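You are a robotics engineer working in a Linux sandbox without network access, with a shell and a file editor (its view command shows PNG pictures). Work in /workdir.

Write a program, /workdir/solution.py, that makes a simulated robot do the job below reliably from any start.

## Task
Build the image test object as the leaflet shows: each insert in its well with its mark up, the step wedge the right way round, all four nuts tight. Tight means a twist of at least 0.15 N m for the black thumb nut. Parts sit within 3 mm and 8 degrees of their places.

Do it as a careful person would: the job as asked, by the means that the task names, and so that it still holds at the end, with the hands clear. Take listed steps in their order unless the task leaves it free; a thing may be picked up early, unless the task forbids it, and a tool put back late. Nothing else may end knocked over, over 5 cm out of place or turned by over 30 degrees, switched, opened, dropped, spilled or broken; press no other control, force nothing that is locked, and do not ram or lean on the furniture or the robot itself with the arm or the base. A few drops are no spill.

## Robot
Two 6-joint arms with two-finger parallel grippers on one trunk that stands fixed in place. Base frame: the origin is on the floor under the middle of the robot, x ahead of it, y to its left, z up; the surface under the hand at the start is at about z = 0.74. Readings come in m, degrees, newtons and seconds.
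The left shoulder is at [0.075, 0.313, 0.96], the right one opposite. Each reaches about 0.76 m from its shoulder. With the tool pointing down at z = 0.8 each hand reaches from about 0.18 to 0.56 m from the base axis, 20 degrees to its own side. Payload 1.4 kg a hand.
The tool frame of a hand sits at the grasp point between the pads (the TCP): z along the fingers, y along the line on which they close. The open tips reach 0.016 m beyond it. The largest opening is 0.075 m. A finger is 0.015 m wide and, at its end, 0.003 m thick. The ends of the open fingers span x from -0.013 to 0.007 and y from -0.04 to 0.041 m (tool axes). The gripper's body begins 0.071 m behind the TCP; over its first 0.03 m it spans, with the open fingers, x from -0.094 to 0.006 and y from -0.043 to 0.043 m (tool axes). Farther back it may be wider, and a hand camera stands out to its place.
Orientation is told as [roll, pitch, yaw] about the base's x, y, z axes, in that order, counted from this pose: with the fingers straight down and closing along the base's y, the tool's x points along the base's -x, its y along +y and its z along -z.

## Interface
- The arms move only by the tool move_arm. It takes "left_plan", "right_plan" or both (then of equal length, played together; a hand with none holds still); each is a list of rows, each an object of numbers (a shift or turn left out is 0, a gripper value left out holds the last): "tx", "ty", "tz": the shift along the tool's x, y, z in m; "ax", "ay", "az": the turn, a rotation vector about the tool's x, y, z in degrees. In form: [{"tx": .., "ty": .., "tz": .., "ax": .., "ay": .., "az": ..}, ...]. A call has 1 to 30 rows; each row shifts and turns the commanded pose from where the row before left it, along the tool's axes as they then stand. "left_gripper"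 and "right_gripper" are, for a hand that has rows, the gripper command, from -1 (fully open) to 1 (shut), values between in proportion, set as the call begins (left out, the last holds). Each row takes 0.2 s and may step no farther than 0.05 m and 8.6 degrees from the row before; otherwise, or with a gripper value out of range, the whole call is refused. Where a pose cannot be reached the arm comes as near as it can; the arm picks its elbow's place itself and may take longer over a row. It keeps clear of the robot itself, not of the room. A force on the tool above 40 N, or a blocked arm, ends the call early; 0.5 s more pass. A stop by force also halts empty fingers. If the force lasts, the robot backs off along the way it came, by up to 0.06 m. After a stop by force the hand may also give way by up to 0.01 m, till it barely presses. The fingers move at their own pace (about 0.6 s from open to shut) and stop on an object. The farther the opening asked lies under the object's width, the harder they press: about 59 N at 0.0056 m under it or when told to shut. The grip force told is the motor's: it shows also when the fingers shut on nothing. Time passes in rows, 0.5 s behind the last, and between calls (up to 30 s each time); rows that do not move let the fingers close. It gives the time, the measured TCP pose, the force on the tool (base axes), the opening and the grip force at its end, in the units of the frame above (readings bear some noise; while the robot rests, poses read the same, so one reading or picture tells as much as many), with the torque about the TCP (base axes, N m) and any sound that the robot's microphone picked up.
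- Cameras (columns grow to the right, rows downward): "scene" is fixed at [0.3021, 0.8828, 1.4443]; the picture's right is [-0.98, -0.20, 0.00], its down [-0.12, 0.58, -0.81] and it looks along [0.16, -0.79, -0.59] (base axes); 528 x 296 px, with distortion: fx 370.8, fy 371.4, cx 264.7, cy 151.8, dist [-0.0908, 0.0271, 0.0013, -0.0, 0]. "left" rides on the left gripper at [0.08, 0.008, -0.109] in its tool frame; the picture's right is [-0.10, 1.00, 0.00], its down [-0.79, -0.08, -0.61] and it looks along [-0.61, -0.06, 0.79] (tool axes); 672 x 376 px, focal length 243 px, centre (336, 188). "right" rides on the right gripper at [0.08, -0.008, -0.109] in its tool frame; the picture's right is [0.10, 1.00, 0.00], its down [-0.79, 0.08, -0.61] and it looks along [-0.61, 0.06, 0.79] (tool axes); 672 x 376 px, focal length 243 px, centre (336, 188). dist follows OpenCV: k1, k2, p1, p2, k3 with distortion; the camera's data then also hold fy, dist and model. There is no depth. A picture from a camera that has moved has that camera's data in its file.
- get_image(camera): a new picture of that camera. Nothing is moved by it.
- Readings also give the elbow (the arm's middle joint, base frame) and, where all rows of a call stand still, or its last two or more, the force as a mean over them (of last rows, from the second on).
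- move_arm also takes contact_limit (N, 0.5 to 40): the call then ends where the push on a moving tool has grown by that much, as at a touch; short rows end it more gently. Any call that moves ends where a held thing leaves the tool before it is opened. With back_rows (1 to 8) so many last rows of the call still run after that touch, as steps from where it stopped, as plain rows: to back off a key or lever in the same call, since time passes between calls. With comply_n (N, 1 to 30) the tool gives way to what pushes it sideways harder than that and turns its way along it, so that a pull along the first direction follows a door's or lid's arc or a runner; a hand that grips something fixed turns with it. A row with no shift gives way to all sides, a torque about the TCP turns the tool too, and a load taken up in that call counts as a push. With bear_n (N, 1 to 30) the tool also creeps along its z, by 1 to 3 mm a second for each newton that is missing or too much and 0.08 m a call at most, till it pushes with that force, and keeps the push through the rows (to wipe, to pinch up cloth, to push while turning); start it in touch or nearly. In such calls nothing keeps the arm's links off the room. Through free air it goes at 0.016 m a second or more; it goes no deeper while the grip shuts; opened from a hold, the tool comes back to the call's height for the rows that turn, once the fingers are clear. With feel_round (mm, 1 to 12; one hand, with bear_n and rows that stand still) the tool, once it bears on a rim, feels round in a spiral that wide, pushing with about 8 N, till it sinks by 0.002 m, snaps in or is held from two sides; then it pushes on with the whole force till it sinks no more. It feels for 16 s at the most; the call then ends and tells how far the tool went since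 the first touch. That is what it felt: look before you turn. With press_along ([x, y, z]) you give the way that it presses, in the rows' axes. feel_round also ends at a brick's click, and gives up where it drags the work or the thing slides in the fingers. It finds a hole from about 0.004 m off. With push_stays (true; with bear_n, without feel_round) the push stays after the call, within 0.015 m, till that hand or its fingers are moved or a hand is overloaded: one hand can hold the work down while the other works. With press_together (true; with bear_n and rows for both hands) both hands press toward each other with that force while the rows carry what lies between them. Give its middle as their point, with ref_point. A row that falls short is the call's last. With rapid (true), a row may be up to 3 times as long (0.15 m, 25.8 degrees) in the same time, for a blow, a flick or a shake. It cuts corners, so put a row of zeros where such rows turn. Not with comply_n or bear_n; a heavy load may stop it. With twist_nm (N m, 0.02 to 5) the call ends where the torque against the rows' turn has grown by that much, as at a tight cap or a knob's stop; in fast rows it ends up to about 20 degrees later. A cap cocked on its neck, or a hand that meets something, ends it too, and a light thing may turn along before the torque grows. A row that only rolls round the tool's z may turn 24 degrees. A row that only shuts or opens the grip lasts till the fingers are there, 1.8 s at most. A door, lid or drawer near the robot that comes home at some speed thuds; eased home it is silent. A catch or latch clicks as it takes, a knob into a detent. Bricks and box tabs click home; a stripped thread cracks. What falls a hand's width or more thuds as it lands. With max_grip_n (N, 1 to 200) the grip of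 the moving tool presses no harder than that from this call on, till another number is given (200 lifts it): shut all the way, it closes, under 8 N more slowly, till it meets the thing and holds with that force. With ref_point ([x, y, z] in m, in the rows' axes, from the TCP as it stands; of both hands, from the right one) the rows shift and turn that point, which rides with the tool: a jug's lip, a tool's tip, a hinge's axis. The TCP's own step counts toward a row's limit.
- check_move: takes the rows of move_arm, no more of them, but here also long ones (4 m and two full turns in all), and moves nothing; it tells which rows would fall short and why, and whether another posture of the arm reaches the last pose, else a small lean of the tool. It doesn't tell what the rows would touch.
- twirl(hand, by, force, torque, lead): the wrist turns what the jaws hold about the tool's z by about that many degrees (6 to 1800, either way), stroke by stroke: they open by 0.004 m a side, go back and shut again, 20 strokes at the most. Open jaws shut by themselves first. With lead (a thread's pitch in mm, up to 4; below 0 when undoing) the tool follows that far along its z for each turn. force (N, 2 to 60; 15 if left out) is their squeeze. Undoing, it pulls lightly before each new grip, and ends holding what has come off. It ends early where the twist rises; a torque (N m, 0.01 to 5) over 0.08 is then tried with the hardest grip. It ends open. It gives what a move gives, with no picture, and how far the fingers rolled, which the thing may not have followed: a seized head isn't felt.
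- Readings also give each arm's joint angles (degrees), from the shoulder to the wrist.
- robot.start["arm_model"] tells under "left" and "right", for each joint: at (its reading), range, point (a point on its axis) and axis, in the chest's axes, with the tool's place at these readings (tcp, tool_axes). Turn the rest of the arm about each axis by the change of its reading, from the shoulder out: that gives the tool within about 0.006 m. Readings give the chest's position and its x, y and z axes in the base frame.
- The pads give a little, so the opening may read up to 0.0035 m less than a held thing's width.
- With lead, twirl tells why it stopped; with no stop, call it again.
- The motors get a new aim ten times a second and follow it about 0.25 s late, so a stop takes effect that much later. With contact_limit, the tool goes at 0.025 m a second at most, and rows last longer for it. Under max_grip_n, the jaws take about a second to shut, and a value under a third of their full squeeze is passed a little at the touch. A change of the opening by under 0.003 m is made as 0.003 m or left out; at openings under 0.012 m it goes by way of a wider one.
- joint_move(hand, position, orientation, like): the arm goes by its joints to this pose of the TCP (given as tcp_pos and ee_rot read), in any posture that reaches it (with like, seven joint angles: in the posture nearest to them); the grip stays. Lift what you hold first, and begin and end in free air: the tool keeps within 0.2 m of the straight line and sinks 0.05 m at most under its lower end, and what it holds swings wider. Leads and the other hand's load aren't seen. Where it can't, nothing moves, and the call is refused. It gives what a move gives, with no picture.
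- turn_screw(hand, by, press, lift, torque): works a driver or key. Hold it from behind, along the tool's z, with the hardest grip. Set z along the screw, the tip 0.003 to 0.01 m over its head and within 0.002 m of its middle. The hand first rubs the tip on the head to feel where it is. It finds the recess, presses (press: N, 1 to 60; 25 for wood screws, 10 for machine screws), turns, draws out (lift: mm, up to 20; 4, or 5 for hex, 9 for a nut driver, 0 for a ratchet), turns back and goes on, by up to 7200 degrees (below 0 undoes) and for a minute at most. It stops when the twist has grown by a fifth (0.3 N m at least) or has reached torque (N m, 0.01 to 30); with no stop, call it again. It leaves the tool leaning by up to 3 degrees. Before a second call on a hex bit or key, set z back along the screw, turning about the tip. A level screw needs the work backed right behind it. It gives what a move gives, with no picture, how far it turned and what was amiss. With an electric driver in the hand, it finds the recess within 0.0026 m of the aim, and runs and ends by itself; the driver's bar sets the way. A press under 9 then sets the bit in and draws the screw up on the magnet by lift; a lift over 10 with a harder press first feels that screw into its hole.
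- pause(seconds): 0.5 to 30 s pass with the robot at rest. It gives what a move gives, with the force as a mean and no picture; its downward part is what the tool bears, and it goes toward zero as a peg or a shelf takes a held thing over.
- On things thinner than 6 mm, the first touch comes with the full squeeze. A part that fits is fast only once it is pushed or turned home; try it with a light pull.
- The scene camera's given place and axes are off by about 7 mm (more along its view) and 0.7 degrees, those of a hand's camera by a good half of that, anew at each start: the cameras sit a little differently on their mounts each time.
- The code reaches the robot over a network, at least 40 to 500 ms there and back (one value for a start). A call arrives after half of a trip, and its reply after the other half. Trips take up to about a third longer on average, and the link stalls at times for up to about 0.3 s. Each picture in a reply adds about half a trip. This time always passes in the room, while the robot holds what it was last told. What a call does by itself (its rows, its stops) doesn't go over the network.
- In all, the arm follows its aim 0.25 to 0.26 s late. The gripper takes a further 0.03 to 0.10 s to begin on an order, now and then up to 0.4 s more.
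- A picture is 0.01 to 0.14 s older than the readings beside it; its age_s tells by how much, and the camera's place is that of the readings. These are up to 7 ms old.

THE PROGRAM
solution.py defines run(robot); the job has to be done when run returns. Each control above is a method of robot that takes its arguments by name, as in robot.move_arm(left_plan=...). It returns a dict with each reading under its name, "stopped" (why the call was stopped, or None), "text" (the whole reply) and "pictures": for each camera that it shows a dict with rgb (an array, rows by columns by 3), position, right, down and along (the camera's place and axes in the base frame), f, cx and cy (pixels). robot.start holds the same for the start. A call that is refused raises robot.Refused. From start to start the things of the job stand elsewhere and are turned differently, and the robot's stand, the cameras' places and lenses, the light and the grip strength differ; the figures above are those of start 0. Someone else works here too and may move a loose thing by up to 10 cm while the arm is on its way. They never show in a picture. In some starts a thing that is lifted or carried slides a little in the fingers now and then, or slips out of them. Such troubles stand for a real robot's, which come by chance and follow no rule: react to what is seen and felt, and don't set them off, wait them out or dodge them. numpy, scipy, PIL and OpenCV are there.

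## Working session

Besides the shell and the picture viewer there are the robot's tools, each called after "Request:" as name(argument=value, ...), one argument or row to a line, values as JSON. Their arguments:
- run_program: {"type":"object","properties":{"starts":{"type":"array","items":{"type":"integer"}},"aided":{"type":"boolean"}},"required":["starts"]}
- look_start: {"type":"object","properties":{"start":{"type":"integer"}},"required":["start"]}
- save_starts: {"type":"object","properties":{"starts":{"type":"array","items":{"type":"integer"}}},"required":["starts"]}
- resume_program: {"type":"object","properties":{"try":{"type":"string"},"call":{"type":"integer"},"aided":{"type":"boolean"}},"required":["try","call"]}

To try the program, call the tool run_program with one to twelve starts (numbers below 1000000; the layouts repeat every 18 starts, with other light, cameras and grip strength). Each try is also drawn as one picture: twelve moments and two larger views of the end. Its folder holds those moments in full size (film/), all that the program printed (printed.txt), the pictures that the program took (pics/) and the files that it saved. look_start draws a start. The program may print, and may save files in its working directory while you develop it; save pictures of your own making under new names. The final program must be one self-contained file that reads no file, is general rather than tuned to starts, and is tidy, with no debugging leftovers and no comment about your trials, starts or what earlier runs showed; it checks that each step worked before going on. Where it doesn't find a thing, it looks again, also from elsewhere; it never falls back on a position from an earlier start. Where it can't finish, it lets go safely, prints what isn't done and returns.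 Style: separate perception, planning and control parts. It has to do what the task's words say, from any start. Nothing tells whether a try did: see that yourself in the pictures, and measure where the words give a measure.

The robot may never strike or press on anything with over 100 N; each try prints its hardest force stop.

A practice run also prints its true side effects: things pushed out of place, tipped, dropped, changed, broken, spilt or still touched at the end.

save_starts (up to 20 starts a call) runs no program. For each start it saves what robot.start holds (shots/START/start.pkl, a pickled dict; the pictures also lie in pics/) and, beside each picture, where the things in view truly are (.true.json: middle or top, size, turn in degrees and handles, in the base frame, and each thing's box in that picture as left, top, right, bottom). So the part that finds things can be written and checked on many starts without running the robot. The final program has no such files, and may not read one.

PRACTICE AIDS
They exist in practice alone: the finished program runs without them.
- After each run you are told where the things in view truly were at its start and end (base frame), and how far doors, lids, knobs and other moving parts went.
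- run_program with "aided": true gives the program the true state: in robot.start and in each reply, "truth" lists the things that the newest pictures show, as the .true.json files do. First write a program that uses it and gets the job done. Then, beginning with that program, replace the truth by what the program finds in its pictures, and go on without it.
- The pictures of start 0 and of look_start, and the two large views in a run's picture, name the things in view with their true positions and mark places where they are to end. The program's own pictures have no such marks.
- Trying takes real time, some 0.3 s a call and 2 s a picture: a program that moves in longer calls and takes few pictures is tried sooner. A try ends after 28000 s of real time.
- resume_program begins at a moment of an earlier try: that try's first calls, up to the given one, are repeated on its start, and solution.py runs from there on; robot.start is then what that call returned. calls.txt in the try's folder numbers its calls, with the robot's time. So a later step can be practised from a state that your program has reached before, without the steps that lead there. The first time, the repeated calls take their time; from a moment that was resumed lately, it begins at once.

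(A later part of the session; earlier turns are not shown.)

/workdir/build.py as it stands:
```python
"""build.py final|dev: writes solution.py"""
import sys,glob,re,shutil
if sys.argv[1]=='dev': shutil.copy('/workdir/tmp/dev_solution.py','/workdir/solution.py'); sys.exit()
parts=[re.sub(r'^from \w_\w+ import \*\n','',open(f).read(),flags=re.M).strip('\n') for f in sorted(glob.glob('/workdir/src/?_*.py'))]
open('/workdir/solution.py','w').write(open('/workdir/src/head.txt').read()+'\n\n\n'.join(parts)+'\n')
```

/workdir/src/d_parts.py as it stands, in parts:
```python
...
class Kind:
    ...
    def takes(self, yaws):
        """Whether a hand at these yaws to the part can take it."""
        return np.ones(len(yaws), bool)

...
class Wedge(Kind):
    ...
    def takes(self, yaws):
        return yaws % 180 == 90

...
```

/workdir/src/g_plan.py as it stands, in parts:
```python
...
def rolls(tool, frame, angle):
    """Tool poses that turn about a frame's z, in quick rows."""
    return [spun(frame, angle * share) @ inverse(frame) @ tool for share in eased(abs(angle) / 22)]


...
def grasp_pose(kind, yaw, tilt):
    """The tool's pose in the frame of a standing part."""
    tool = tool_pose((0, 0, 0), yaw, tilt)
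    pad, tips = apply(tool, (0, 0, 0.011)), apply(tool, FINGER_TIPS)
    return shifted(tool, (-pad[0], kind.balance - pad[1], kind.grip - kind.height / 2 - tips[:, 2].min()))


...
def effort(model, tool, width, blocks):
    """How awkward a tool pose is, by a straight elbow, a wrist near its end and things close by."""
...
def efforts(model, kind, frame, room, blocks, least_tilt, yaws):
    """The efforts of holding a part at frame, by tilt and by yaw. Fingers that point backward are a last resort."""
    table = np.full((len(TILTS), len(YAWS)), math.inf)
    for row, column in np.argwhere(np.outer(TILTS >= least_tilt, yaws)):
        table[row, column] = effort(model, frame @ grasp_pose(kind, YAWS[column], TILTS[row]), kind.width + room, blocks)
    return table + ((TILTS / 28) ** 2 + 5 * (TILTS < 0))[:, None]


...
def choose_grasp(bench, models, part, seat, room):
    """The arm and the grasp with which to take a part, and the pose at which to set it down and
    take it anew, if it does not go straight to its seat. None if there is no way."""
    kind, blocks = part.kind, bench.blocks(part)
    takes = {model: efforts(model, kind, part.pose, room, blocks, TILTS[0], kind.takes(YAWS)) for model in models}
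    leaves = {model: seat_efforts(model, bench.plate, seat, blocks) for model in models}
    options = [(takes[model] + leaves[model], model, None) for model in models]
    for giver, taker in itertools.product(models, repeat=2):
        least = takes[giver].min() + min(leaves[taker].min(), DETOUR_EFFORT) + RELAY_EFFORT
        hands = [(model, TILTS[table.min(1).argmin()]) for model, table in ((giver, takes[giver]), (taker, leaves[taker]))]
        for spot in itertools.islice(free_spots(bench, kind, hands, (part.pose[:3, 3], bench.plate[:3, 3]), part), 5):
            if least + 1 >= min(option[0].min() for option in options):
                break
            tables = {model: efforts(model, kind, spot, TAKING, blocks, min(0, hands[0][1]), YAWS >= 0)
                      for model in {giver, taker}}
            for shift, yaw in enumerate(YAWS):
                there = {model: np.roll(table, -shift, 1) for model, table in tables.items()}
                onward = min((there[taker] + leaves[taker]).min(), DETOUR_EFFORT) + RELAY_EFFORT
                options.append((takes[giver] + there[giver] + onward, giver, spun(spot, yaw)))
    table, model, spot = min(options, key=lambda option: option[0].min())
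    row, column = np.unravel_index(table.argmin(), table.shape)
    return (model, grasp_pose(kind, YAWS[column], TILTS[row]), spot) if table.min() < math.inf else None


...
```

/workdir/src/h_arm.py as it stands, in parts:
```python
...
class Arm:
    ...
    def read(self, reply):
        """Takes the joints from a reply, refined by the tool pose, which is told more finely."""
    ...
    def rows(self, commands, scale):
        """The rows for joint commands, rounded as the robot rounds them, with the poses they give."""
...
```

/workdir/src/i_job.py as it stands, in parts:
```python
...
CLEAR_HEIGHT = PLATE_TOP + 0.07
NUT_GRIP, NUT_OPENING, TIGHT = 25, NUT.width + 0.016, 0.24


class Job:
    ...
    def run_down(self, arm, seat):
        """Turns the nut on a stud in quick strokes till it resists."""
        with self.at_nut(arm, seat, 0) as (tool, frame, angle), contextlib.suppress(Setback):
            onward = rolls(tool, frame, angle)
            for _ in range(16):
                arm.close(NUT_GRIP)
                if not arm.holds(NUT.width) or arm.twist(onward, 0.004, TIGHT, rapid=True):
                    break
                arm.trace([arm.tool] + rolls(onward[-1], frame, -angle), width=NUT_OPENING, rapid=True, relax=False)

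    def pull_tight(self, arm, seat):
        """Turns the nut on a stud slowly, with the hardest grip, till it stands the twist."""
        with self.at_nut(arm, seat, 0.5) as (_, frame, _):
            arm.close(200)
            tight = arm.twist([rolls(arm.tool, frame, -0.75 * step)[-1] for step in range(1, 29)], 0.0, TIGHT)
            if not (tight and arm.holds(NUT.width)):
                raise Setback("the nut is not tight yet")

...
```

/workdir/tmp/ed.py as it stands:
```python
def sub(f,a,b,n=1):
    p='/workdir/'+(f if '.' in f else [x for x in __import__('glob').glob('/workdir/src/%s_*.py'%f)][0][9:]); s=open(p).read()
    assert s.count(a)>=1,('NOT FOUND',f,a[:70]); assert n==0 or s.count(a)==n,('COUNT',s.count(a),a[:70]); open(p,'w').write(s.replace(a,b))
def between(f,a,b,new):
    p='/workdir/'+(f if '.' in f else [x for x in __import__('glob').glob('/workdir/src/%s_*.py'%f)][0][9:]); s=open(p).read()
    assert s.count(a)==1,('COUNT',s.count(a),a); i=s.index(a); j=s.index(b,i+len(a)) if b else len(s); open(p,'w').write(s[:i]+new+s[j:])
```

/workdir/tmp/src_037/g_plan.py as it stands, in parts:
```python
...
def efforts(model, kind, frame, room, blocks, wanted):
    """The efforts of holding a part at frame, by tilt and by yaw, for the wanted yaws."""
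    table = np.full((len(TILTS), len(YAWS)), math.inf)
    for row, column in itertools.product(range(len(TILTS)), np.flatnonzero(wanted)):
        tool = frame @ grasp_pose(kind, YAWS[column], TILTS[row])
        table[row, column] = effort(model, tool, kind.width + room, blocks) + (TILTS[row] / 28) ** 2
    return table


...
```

Request:
resume_program(
  try="040_start15",
  call=724,
  aided=true,
)

```text
start 15: the program ran to its end; ended at 1575 s after 70 calls; force stops 0; side effects: none; picture: runs/043_start15/film.png
truly, at the start (base frame, m): pink insert plate middle [0.494, -0.076, 0.766], turned -93.0 degrees; blue fibre insert middle [0.545, 0.19, 0.758], turned -90.0 degrees; yellow speck insert middle [0.649, 0.256, 0.758], turned -90.0 degrees; green mass insert middle [0.597, 0.124, 0.758], turned -90.0 degrees; green mass insert middle [0.649, 0.19, 0.758], turned -90.0 degrees; blue fibre insert middle [0.597, 0.256, 0.758], turned -90.0 degrees; yellow speck insert middle [0.545, 0.124, 0.758], turned -90.0 degrees; yellow speck insert middle [0.597, 0.19, 0.758], turned -90.0 degrees; green mass insert middle [0.545, 0.256, 0.758], turned -90.0 degrees; blue fibre insert middle [0.649, 0.124, 0.758], turned -90.0 degrees; step wedge middle [0.441, 0.154, 0.758], turned 0.0 degrees; clear cover plate middle [0.545, -0.281, 0.753], turned -3.0 degrees; red contrast plug middle [0.307, -0.36, 0.751], turned -179.0 degrees; white spacer middle [0.493, 0.256, 0.753], turned -90.0 degrees; white spacer middle [0.493, 0.19, 0.753], turned -90.0 degrees; white spacer middle [0.493, 0.124, 0.753], turned -90.0 degrees
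truly, at the end (base frame, m): pink insert plate middle [0.296, -0.131, 0.766], turned -94.0 degrees; blue fibre insert middle [0.337, -0.08, 0.764], turned -94.0 degrees; yellow speck insert middle [0.262, -0.074, 0.764], turned -160.0 degrees; green mass insert middle [0.332, -0.155, 0.764], turned -163.0 degrees; green mass insert middle [0.259, -0.112, 0.764], turned -154.0 degrees; blue fibre insert middle [0.256, -0.15, 0.764], turned 89.0 degrees; yellow speck insert middle [0.335, -0.117, 0.764], turned -166.0 degrees; yellow speck insert middle [0.294, -0.153, 0.764], turned -167.0 degrees; green mass insert middle [0.3, -0.077, 0.764], turned -31.0 degrees; blue fibre insert middle [0.297, -0.115, 0.764], turned -96.0 degrees; step wedge middle [0.291, -0.189, 0.764], turned -94.0 degrees; clear cover plate middle [0.295, -0.131, 0.788], turned -94.0 degrees; red contrast plug middle [0.295, -0.131, 0.795], turned 58.0 degrees; white spacer middle [0.235, -0.213, 0.77], turned -170.0 degrees; white spacer middle [0.343, -0.22, 0.77], turned -113.0 degrees; white spacer middle [0.356, -0.049, 0.77], turned -117.0 degrees
```

```bash
cd /workdir; grep "EXP\|SOUND" runs/043_start15/dev.txt | cut -c1-700
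```

```text
[740 1501s] EXP loosen 2:-0.20/-1.5 7:-0.18/-1.3 11:-0.10/-1.1 15:-0.07/-0.9 20:-0.05/-0.5 24:-0.02/-0.4 27:-0.06/-0.7 32:-0.01/-0.5 35:-0.03/-0.7 40:-0.06/-0.4 ['-93.0 [ 296. -130.]']
[743 1519s] EXP twist 0.24 True at -16.0 ['-93.0 [ 297. -130.]']
[745 1520s] EXP twist 0.24 True at -16.1 ['-93.0 [ 297. -130.]']
[747 1522s] EXP twist 0.32 True at -16.9 ['-93.0 [ 297. -130.]']
[749 1523s] EXP twist 0.32 True at -17.4 ['-93.0 [ 297. -130.]']
[751 1526s] EXP twist 0.4 True at -20.6 ['-93.0 [ 297. -131.]']
[767 1544s] EXP loosen -18:-0.17/-1.8 -14:-0.26/-2.0 -10:-0.16/-2.1 -6:-0.14/-1.7 -1:-0.14/-1.6 3:-0.08/-1.3 7:-0.03/-0.9 12:-0.04/-0.4 15:-0.07/-0.4 19:-0.05/-0.5 23:-0.04/-0.7 27:-0.05/-0.7 31:-0.04/-0.7 35:-0.07/-0.8 40:-0.01/-0.5 ['-93.0 [ 296. -131.]']
[791 1572s] EXP tighten 36:0.04/0.5 33:0.02/0.6 30:0.05/0.4 27:0.03/0.3 24:0.03/0.4 21:0.04/0.3 18:0.07/0.7 15:0.04/0.4 12:0.00/0.2 9:0.05/0.4 6:0.08/0.3 4:0.02/0.7 0:0.07/0.6 -2:0.10/0.7 -5:0.11/1.1 -7:0.20/1.7 -10:0.23/1.6 -13:0.22/2.0 -16:0.24/1.9 -19:0.29/2.2 -21:0.38/2.3 -25:0.33/1.9 -27:0.40/2.8 ['-94.0 [ 296. -131.]']
```

```bash
cd /workdir/tmp; cat > e27.py <<'E'
from ed import *
sub('i','''NUT_GRIP, NUT_OPENING, TIGHT = 25, NUT.width + 0.016, 0.24
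''','''NUT_GRIP, NUT_OPENING = 25, NUT.width + 0.016
SNUG, TIGHT = 0.24, 0.33
''')
sub('i','0.004, TIGHT, rapid=True','0.004, SNUG, rapid=True')
sub('i','''rolls(arm.tool, frame, -0.75 * step)[-1] for step in range(1, 29)''','''rolls(arm.tool, frame, -angle)[-1] for angle in range(1, 29)''')
E
python3 e27.py; cd ..; echo '{"seed":2,"drops":[[1,2,3,4,5,6,7,8,9],[11,12,13,14],[15,15,16,17,18,19],[20]],"moves":[6,9,11,13,15,16,18,20]}' > tmp/cfg.json; awk 'length>120{print FILENAME": "FNR}' src/*.py
```

```text
src/c_plate.py: 98
src/g_plan.py: 157
src/g_plan.py: 212
```

```bash
cd /workdir; sed -n 96,99p src/c_plate.py; cd tmp; cat > e28.py <<'E'
from ed import *
sub('g','''        table[row, column] = effort(model, frame @ grasp_pose(kind, YAWS[column], TILTS[row]), kind.width + room, blocks)
''','''        tool = frame @ grasp_pose(kind, YAWS[column], TILTS[row])
        table[row, column] = effort(model, tool, kind.width + room, blocks)
''')
sub('g','''        hands = [(model, TILTS[table.min(1).argmin()]) for model, table in ((giver, takes[giver]), (taker, leaves[taker]))]
''','''        hands = [(giver, TILTS[takes[giver].min(1).argmin()]), (taker, TILTS[leaves[taker].min(1).argmin()])]
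''')
E
python3 e28.py; cd ..; cat src/head.txt src/a_geom.py src/b_edges.py
```

```text
        corners = np.round(rows[:, :3] @ turn((0, 0, yaw)).T / cell).astype(int) + margin
        slants = np.complex64((rows[:, 6:9] @ turn((0, 0, yaw)).T @ (1, -1j, 0)) ** 2)
        votes = sum(slant * layers[z][y:y + size, x:x + size] for (x, y, _), z, slant in zip(corners, rows[:, 2], slants))
        _, score, _, place = cv2.minMaxLoc(np.float32(votes.real))
"""Builds the image test object as its leaflet shows.

Both arms calibrate themselves on the pink plate and map the table with their hand cameras. One of
them slides the plate within reach. Then the parts go on in the leaflet's order: nine inserts, the
step wedge, four spacers, the cover, four thumb nuts and the plug. Each part is looked at before it
is taken, in the fingers, and in its seat; a part that has moved, slipped or fallen is sought anew.

The file has three parts after the geometry that they share: perception, planning and control.
"""

import contextlib
import copy
import functools
import itertools
import math

import cv2
import numpy as np
from scipy.linalg import block_diag
from scipy.optimize import least_squares
from scipy.spatial.distance import cdist

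# ----------------------------------------------------------------------------
# Geometry and kinematics (metres, degrees, 4x4 poses)
# ----------------------------------------------------------------------------

UP = np.array([0.0, 0.0, 1.0])
TOOL_DOWN = np.diag([-1.0, 1.0, -1.0])
JOINTS = [0, 1, 3, 4, 5, 6]


def turn(vector):
    """Rotation matrix of a rotation vector in degrees."""
    return cv2.Rodrigues(np.radians(np.asarray(vector, float)))[0]


def turn_of(matrix):
    """Rotation vector, in degrees, of a rotation matrix."""
    skew = 0.5 * np.array([matrix[2, 1] - matrix[1, 2], matrix[0, 2] - matrix[2, 0],
                           matrix[1, 0] - matrix[0, 1]])
    sine, cosine = np.linalg.norm(skew), 0.5 * (np.trace(matrix) - 1)
    if cosine < -0.9:
        return np.degrees(cv2.Rodrigues(np.ascontiguousarray(matrix))[0].ravel())
    return np.degrees(skew * (math.atan2(sine, cosine) / sine if sine > 1e-9 else 1.0))


def pose(position=(0, 0, 0), rotation=None):
    out = np.eye(4)
    out[:3, 3] = position
    if rotation is not None:
        out[:3, :3] = rotation
    return out


def flat_pose(x, y, z, yaw):
    return pose((x, y, z), turn((0, 0, yaw)))


def tool_pose(position, yaw=0.0, tilt=0.0):
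    """Fingers down, camera looking along yaw, finger tips swung forward by tilt."""
    return pose(position, turn((0, 0, yaw)) @ turn((0, -tilt, 0)) @ TOOL_DOWN)


def lying_pose(position, yaw):
    """A frame whose z lies level and points along yaw."""
    return pose(position, turn((0, 0, yaw)) @ turn((0, 90, 0)))


def overturned(frame):
    return frame @ pose(rotation=turn((180, 0, 0)))


def levelled(frame, height):
    return flat_pose(*frame[:2, 3], height, yaw_of(frame))


def spun(frame, angle):
    """The frame turned about its own z."""
    return frame @ flat_pose(0, 0, 0, angle)


def inverse(frame):
    return pose(-frame[:3, :3].T @ frame[:3, 3], frame[:3, :3].T)


def apply(frame, points):
    return np.asarray(points, float) @ frame[:3, :3].T + frame[:3, 3]


def shifted(frame, shift):
    return pose(frame[:3, 3] + shift, frame[:3, :3])


def nudged(frame, step):
    """The frame shifted by step[:3] and turned about its own origin by step[3:]."""
    return pose(frame[:3, 3] + step[:3], turn(step[3:6]) @ frame[:3, :3])


def difference(goal, frame):
    """The step that nudges frame onto goal."""
    return np.r_[goal[:3, 3] - frame[:3, 3], turn_of(goal[:3, :3] @ frame[:3, :3].T)]


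def yaw_of(frame):
    return math.degrees(math.atan2(frame[1, 0], frame[0, 0]))


def lean_of(frame):
    return math.degrees(math.acos(np.clip(frame[2, 2], -1, 1)))


def apart(one, other):
    """The distance between two frames, seen from above."""
    return np.linalg.norm(one[:2, 3] - other[:2, 3])


def bearing(vector):
    return math.degrees(math.atan2(vector[1], vector[0]))


def heading(yaw):
    return np.array([math.cos(math.radians(yaw)), math.sin(math.radians(yaw)), 0.0])


def wrap(angle, period=360.0):
    return (angle + period / 2) % period - period / 2


def unit(vector):
    return vector / np.maximum(np.linalg.norm(vector, axis=-1, keepdims=True), 1e-12)


def orthonormal(matrix):
    left, _, right = np.linalg.svd(matrix)
    return left @ right


def box(*axes):
    return np.array(list(itertools.product(*axes)))


def filled(corners, spacing=0.007):
    """Points all through a solid whose eight corners are in the order that box gives."""
    points = corners.reshape(2, 2, 2, 3)
    for axis in range(3):
        first, last = np.moveaxis(points, axis, 0)
        count = math.ceil(np.linalg.norm(last - first, axis=-1).max() / spacing) + 1
        points = np.linspace(first, last, count, axis=axis)
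    return points.reshape(-1, 3)


class Chain:
    """The arm as its motors read it."""

    def __init__(self, start, hand):
        model = start["arm_model"][hand]
        chest = pose(start["chest position"], orthonormal(np.array(start["chest axes"]).T))
        self.zero = np.array(model["at"])[JOINTS]
        self.limits = np.array(model["range"])[JOINTS]
        self.points = apply(chest, np.array(model["point"])[JOINTS])
        self.axes = unit(np.array(model["axis"])[JOINTS]) @ chest[:3, :3].T
        self.tool = chest @ pose(model["tcp"], orthonormal(np.array(model["tool_axes"]).T))
        self.twists = np.zeros((6, 4, 4))
        for twist, axis, point in zip(self.twists, self.axes, self.points):
            twist[:3, :3] = np.cross(np.eye(3), axis)
            twist[:3, 3] = np.cross(point, axis)
        self.twists2 = self.twists @ self.twists

    def links(self, joints):
        angles = np.radians(joints - self.zero)[:, None, None]
        frames = np.eye(4) + np.sin(angles) * self.twists + (1 - np.cos(angles)) * self.twists2
        for i in range(1, 6):
            frames[i] = frames[i - 1] @ frames[i]
        return frames

    def forward(self, joints):
        return self.links(joints)[5] @ self.tool

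    def jacobian(self, joints):
        """Tool pose and its shift (m) and turn (degrees) for a degree of each joint."""
        frames = self.links(joints)
        tool = frames[5] @ self.tool
        axes = np.einsum("ijk,ik->ij", frames[:, :3, :3], self.axes)
        points = np.einsum("ijk,ik->ij", frames[:, :3, :3], self.points) + frames[:, :3, 3]
        levers = np.radians(tool[:3, 3] - points)
        shifts = axes[:, [1, 2, 0]] * levers[:, [2, 0, 1]] - axes[:, [2, 0, 1]] * levers[:, [1, 2, 0]]
        return tool, np.vstack([shifts.T, axes.T])

    def solve(self, goal, seed):
        """Joint angles for a tool pose, near the seed; None where there are none."""
        weights = np.array([200.0, 200, 200, 1, 1, 1])
        joints = np.array(seed, float)
        for _ in range(16):
            tool, jacobian = self.jacobian(joints)
            error = difference(goal, tool) * weights
            if np.abs(error).max() < 1e-3:
                return joints
            jacobian = jacobian * weights[:, None]
            step = np.linalg.solve(jacobian.T @ jacobian + 1e-4 * np.eye(6), jacobian.T @ error)
            joints += step * min(1.0, 20 / np.abs(step).max())
            joints[2] = max(joints[2], 15.0)
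        return None
from a_geom import *
# ----------------------------------------------------------------------------
# Perception: pictures, and fitting known shapes to their edges
# ----------------------------------------------------------------------------

GAMMA = 2.6
FAINT = 0.04
EDGE_BIAS = 0.15
WHITE, BLACK, ANY = np.full(3, 1 / 3), np.full(3, -1 / 3), np.zeros(3)


class View:
    """A picture in linear light, with the pose of its camera."""

    def __init__(self, picture, camera, gains=(1, 1, 1)):
        linear = (picture["rgb"].astype(np.float32) / 255) ** GAMMA * np.float32(gains)
        self.image = cv2.GaussianBlur(linear, (0, 0), 0.7)
        self.camera = camera
        self.focal = picture["f"]
        self.centre = np.array([picture["cx"], picture["cy"]]) - 0.5
        self.hidden = np.zeros(linear.shape[:2], np.uint8)

    @property
    def eye(self):
        return self.camera[:3, 3]

    def project(self, points):
        local = (points - self.eye) @ self.camera[:3, :3]
        return local[..., :2] / np.maximum(local[..., 2:], 1e-3) * self.focal + self.centre

    def rays(self, pixels):
        flat = (np.asarray(pixels, float) - self.centre) / self.focal
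        return np.concatenate([flat, np.ones(flat.shape[:-1] + (1,))], -1) @ self.camera[:3, :3].T

    def on_level(self, pixels, height):
        rays = self.rays(pixels)
        return self.eye + rays * ((height - self.eye[2]) / np.minimum(rays[..., 2:], -1e-3))

    def without(self, solids, margin):
        """The same view with convex solids, each given by its corners, counted as hiding it."""
        mask = np.zeros_like(self.hidden)
        for corners in solids:
            corners = corners[(corners - self.eye) @ self.camera[:3, 2] > 0.02]
            if len(corners) > 2:
                hull = cv2.convexHull(np.round(self.project(corners)).astype(np.int32))
                cv2.fillConvexPoly(mask, hull, 1)
        view = copy.copy(self)
        view.hidden = self.hidden | cv2.dilate(mask, np.ones((2 * margin + 1,) * 2, np.uint8))
        return view

    def from_above(self, grid):
        """Colours at a grid of points; not a number where they are out of sight."""
        pixels = self.project(grid)
        colours = sample(self.image, pixels)
        colours[sample(self.hidden, pixels, 1) > 0] = np.nan
        return colours


def level_grid(centre, half, cell, height):
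    steps = np.arange(-round(half / cell), round(half / cell) + 1) * cell
    x, y = np.meshgrid(steps + centre[0], steps + centre[1])
    return np.dstack([x, y, np.full_like(x, height)])


def sample(image, pixels, outside=np.nan):
    grid = pixels.reshape(-1, pixels.shape[-2], 2).astype(np.float32)
    values = cv2.remap(image, grid, None, cv2.INTER_LINEAR, borderMode=cv2.BORDER_CONSTANT,
                       borderValue=(outside,) * 4)
    return values.reshape(pixels.shape[:-1] + image.shape[2:])


def edges(points, along, outward, colour):
    """Rows of edge points: place, direction, outward side, and the colour that drops outward.

    A colour of zeros stands for a change of any kind.
    """
    return np.hstack(np.broadcast_arrays(np.atleast_2d(points), along, outward, colour))


def spokes(count):
    angles = (np.arange(count) + 0.5) * 2 * math.pi / count
    return np.c_[np.cos(angles), np.sin(angles), np.zeros(count)]


def circle_edges(centre, radius, colour, count=32):
    out = spokes(count)
    return edges(np.array(centre) + radius * out, np.cross(UP, out), out, colour)


def line_edges(start, end, outward, colour, spacing=0.003):
    start, end = np.array(start, float), np.array(end, float)
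    count = max(1, round(np.linalg.norm(end - start) / spacing))
    steps = (np.arange(count)[:, None] + 0.5) / count
    return edges(start + steps * (end - start), unit(end - start), outward, colour)


def rectangle_edges(centre, half_x, half_y, colour, spacing=0.004):
    rows = []
    for sign in (1, -1):
        for out, along in (((sign * half_x, 0, 0), (0, half_y - 0.002, 0)),
                           ((0, sign * half_y, 0), (half_x - 0.002, 0, 0))):
            middle = np.add(centre, out)
            rows.append(line_edges(middle - along, middle + along, unit(np.array(out)), colour,
                                   spacing))
    return np.vstack(rows)


def cylinder_edges(eye, radius, bottom, top, fillet, colour, count=40):
    """The outline of an upright cylinder with rounded rims, as seen from eye."""
    out, rows = spokes(count), []
    facing = out @ eye > radius
    for height, side in ((bottom + fillet, -1), (top - fillet, 1)):
        rim = circle_edges(height * UP, radius - fillet, colour, count)
        rise = eye[2] - height
        rim[:, :3] += fillet * unit(out * rise - np.outer(out @ eye - radius, UP)) * np.sign(rise)
        rows.append(rim[facing == (side * rise < 0)])
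    distance = math.hypot(*eye[:2])
    for sign in (1, -1) if distance > 1.2 * radius else ():
        out = heading(bearing(eye) + sign * math.degrees(math.acos(radius / distance)))
        rows.append(line_edges(radius * out + bottom * UP, radius * out + top * UP, out, colour, 0.002))
    return np.vstack(rows)


def crossing(eye, points, radius, bottom, top):
    """Whether the lines from eye through some points meet an upright cylinder."""
    sight = eye - points
    slope = sight[:, :2] / (sight[:, 2:] + 1e-9)
    rise = -(points[:, :2] * slope).sum(1) / (np.square(slope).sum(1) + 1e-9)
    rise = np.clip(rise, bottom - points[:, 2], top - points[:, 2])
    return np.linalg.norm(points[:, :2] + slope * rise[:, None], axis=1) < radius


class EdgeMatch:
    """Where the edges of a shape at a given pose are found in one view."""

    def __init__(self, view, shape, frame, reach):
        rows = shape(apply(inverse(frame), view.eye))
        points = apply(frame, rows[:, :3])
        pixels = view.project(points)
        keep = sample(view.hidden, pixels[None], 1)[0] == 0
        keep &= (points - view.eye) @ view.camera[:3, 2] > 0.03
        self.view, self.share = view, keep.mean()
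        rows, points, pixels = rows[keep], points[keep], pixels[keep]
        self.local, self.normals, self.found = rows[:, :3], pixels, pixels
        self.strength = np.zeros(len(rows))
        if not len(rows):
            return
        along = view.project(points + 1e-4 * rows[:, 3:6] @ frame[:3, :3].T) - pixels
        out = view.project(points + 1e-4 * rows[:, 6:9] @ frame[:3, :3].T) - pixels
        normals = unit(along[:, ::-1] * (1, -1))
        normals *= np.where((normals * out).sum(1) < 0, -1, 1)[:, None]
        offsets = np.arange(-reach - 1, reach + 1.01, 0.5)
        profiles = sample(view.image, pixels[:, None] + offsets[:, None] * normals[:, None])
        drops = np.nan_to_num(profiles[:, :-2] - profiles[:, 2:])
        colours = rows[:, 9:12]
        drops = np.where(colours.any(1)[:, None], np.einsum("nsc,nc->ns", drops, colours),
                         np.linalg.norm(drops, axis=2) / math.sqrt(3))
        offsets = offsets[1:-1]
        best = 1 + np.argmax((drops * np.exp(-0.5 * (offsets / reach) ** 2))[:, 1:-1], 1)
        index = np.arange(len(rows))
        before, peak, after = (drops[index, best + k] for k in (-1, 0, 1))
        bend = np.minimum(before - 2 * peak + after, -1e-9)
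        shift = offsets[best] + np.clip(0.25 * (before - after) / bend, -0.5, 0.5)
        level = np.nan_to_num(profiles[index, best + 1].mean(1), nan=1.0)
        valid = (peak >= before) & (peak >= after) & np.isfinite(profiles).all((1, 2))
        self.strength = np.where(valid, peak / (level + 0.01), 0)
        self.normals, self.found = normals, pixels + shift[:, None] * normals

    def misses(self, frame):
        """Distances in pixels from the found edges, and their slopes for a nudge of the frame."""
        view = self.view
        points = apply(frame, self.local)
        local = (points - view.eye) @ view.camera[:3, :3]
        flat = local[:, :2] / local[:, 2:]
        misses = ((flat * view.focal + view.centre - self.found) * self.normals).sum(1)
        slope = np.c_[self.normals, -(self.normals * flat).sum(1)] * view.focal / local[:, 2:]
        slope = slope @ view.camera[:3, :3].T
        return misses, np.c_[slope, np.radians(np.cross(points - frame[:3, 3], slope))]


class Fit:
    """The pose of a shape that best explains its edges in some views.

    spread holds the standard deviations of the guess (three shifts, three turns), in the axes
    of `axes`. support counts the edge points that agree with the result, and quality is their
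    share of all that should show. All edges may seem shifted outward alike, by about EDGE_BIAS px.
    """

    def __init__(self, views, shape, guess, spread, reaches=(6, 4, 2.5, 2), start=None, axes=np.eye(3)):
        basis = np.kron(np.eye(2), axes)
        prior = block_diag(basis @ np.diag(1 / np.square(spread)) @ basis.T, EDGE_BIAS ** -2)
        self.pose = guess if start is None else start
        for reach in reaches:
            matches = [EdgeMatch(view, shape, self.pose, reach) for view in views]
            trust = np.clip(np.concatenate([m.strength for m in matches]) / FAINT - 0.5, 0, 1)
            for scale in (0.5 * reach, 0.3 * reach, 0.2 * reach, 0.2 * reach):
                misses, slopes = map(np.concatenate, zip(*(m.misses(self.pose) for m in matches)))
                slopes = np.c_[slopes, np.ones(len(slopes))]
                weights = trust / (1 + (misses / scale) ** 2) / (0.3 + 0.1 * reach) ** 2
                information = slopes.T @ (slopes * weights[:, None]) + prior
                pull = prior[:, :6] @ difference(guess, self.pose) - slopes.T @ (weights * misses)
                self.pose = nudged(self.pose, np.linalg.solve(information, pull))
        self.matches, self.misses = matches, misses
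        self.agree = trust * (np.abs(misses) < 0.8)
        self.support = self.agree.sum()
        self.quality = self.support / max(len(misses), 1)
        self.deviation = np.sqrt(np.diag(np.linalg.inv(information)))[:6]
```

```bash
cd /workdir/tmp; cat > e29.py <<'E'
from ed import *
sub('c','''x:x + size] for (x, y, _), z, slant in zip(corners, rows[:, 2], slants))''','''x:x + size]
                    for (x, y, _), z, slant in zip(corners, rows[:, 2], slants))''')
sub('d','\n\n\n\nBLUE','\n\n\nBLUE') if '\n\n\n\nBLUE' in open('../src/d_parts.py').read() else None
E
python3 e29.py; cd ..; python3 build.py final; awk 'length>120{print FILENAME": "FNR}' solution.py; wc -l solution.py; python3 -c "import solution"; cp -r src tmp/src_044
```

```text
2313 solution.py
```

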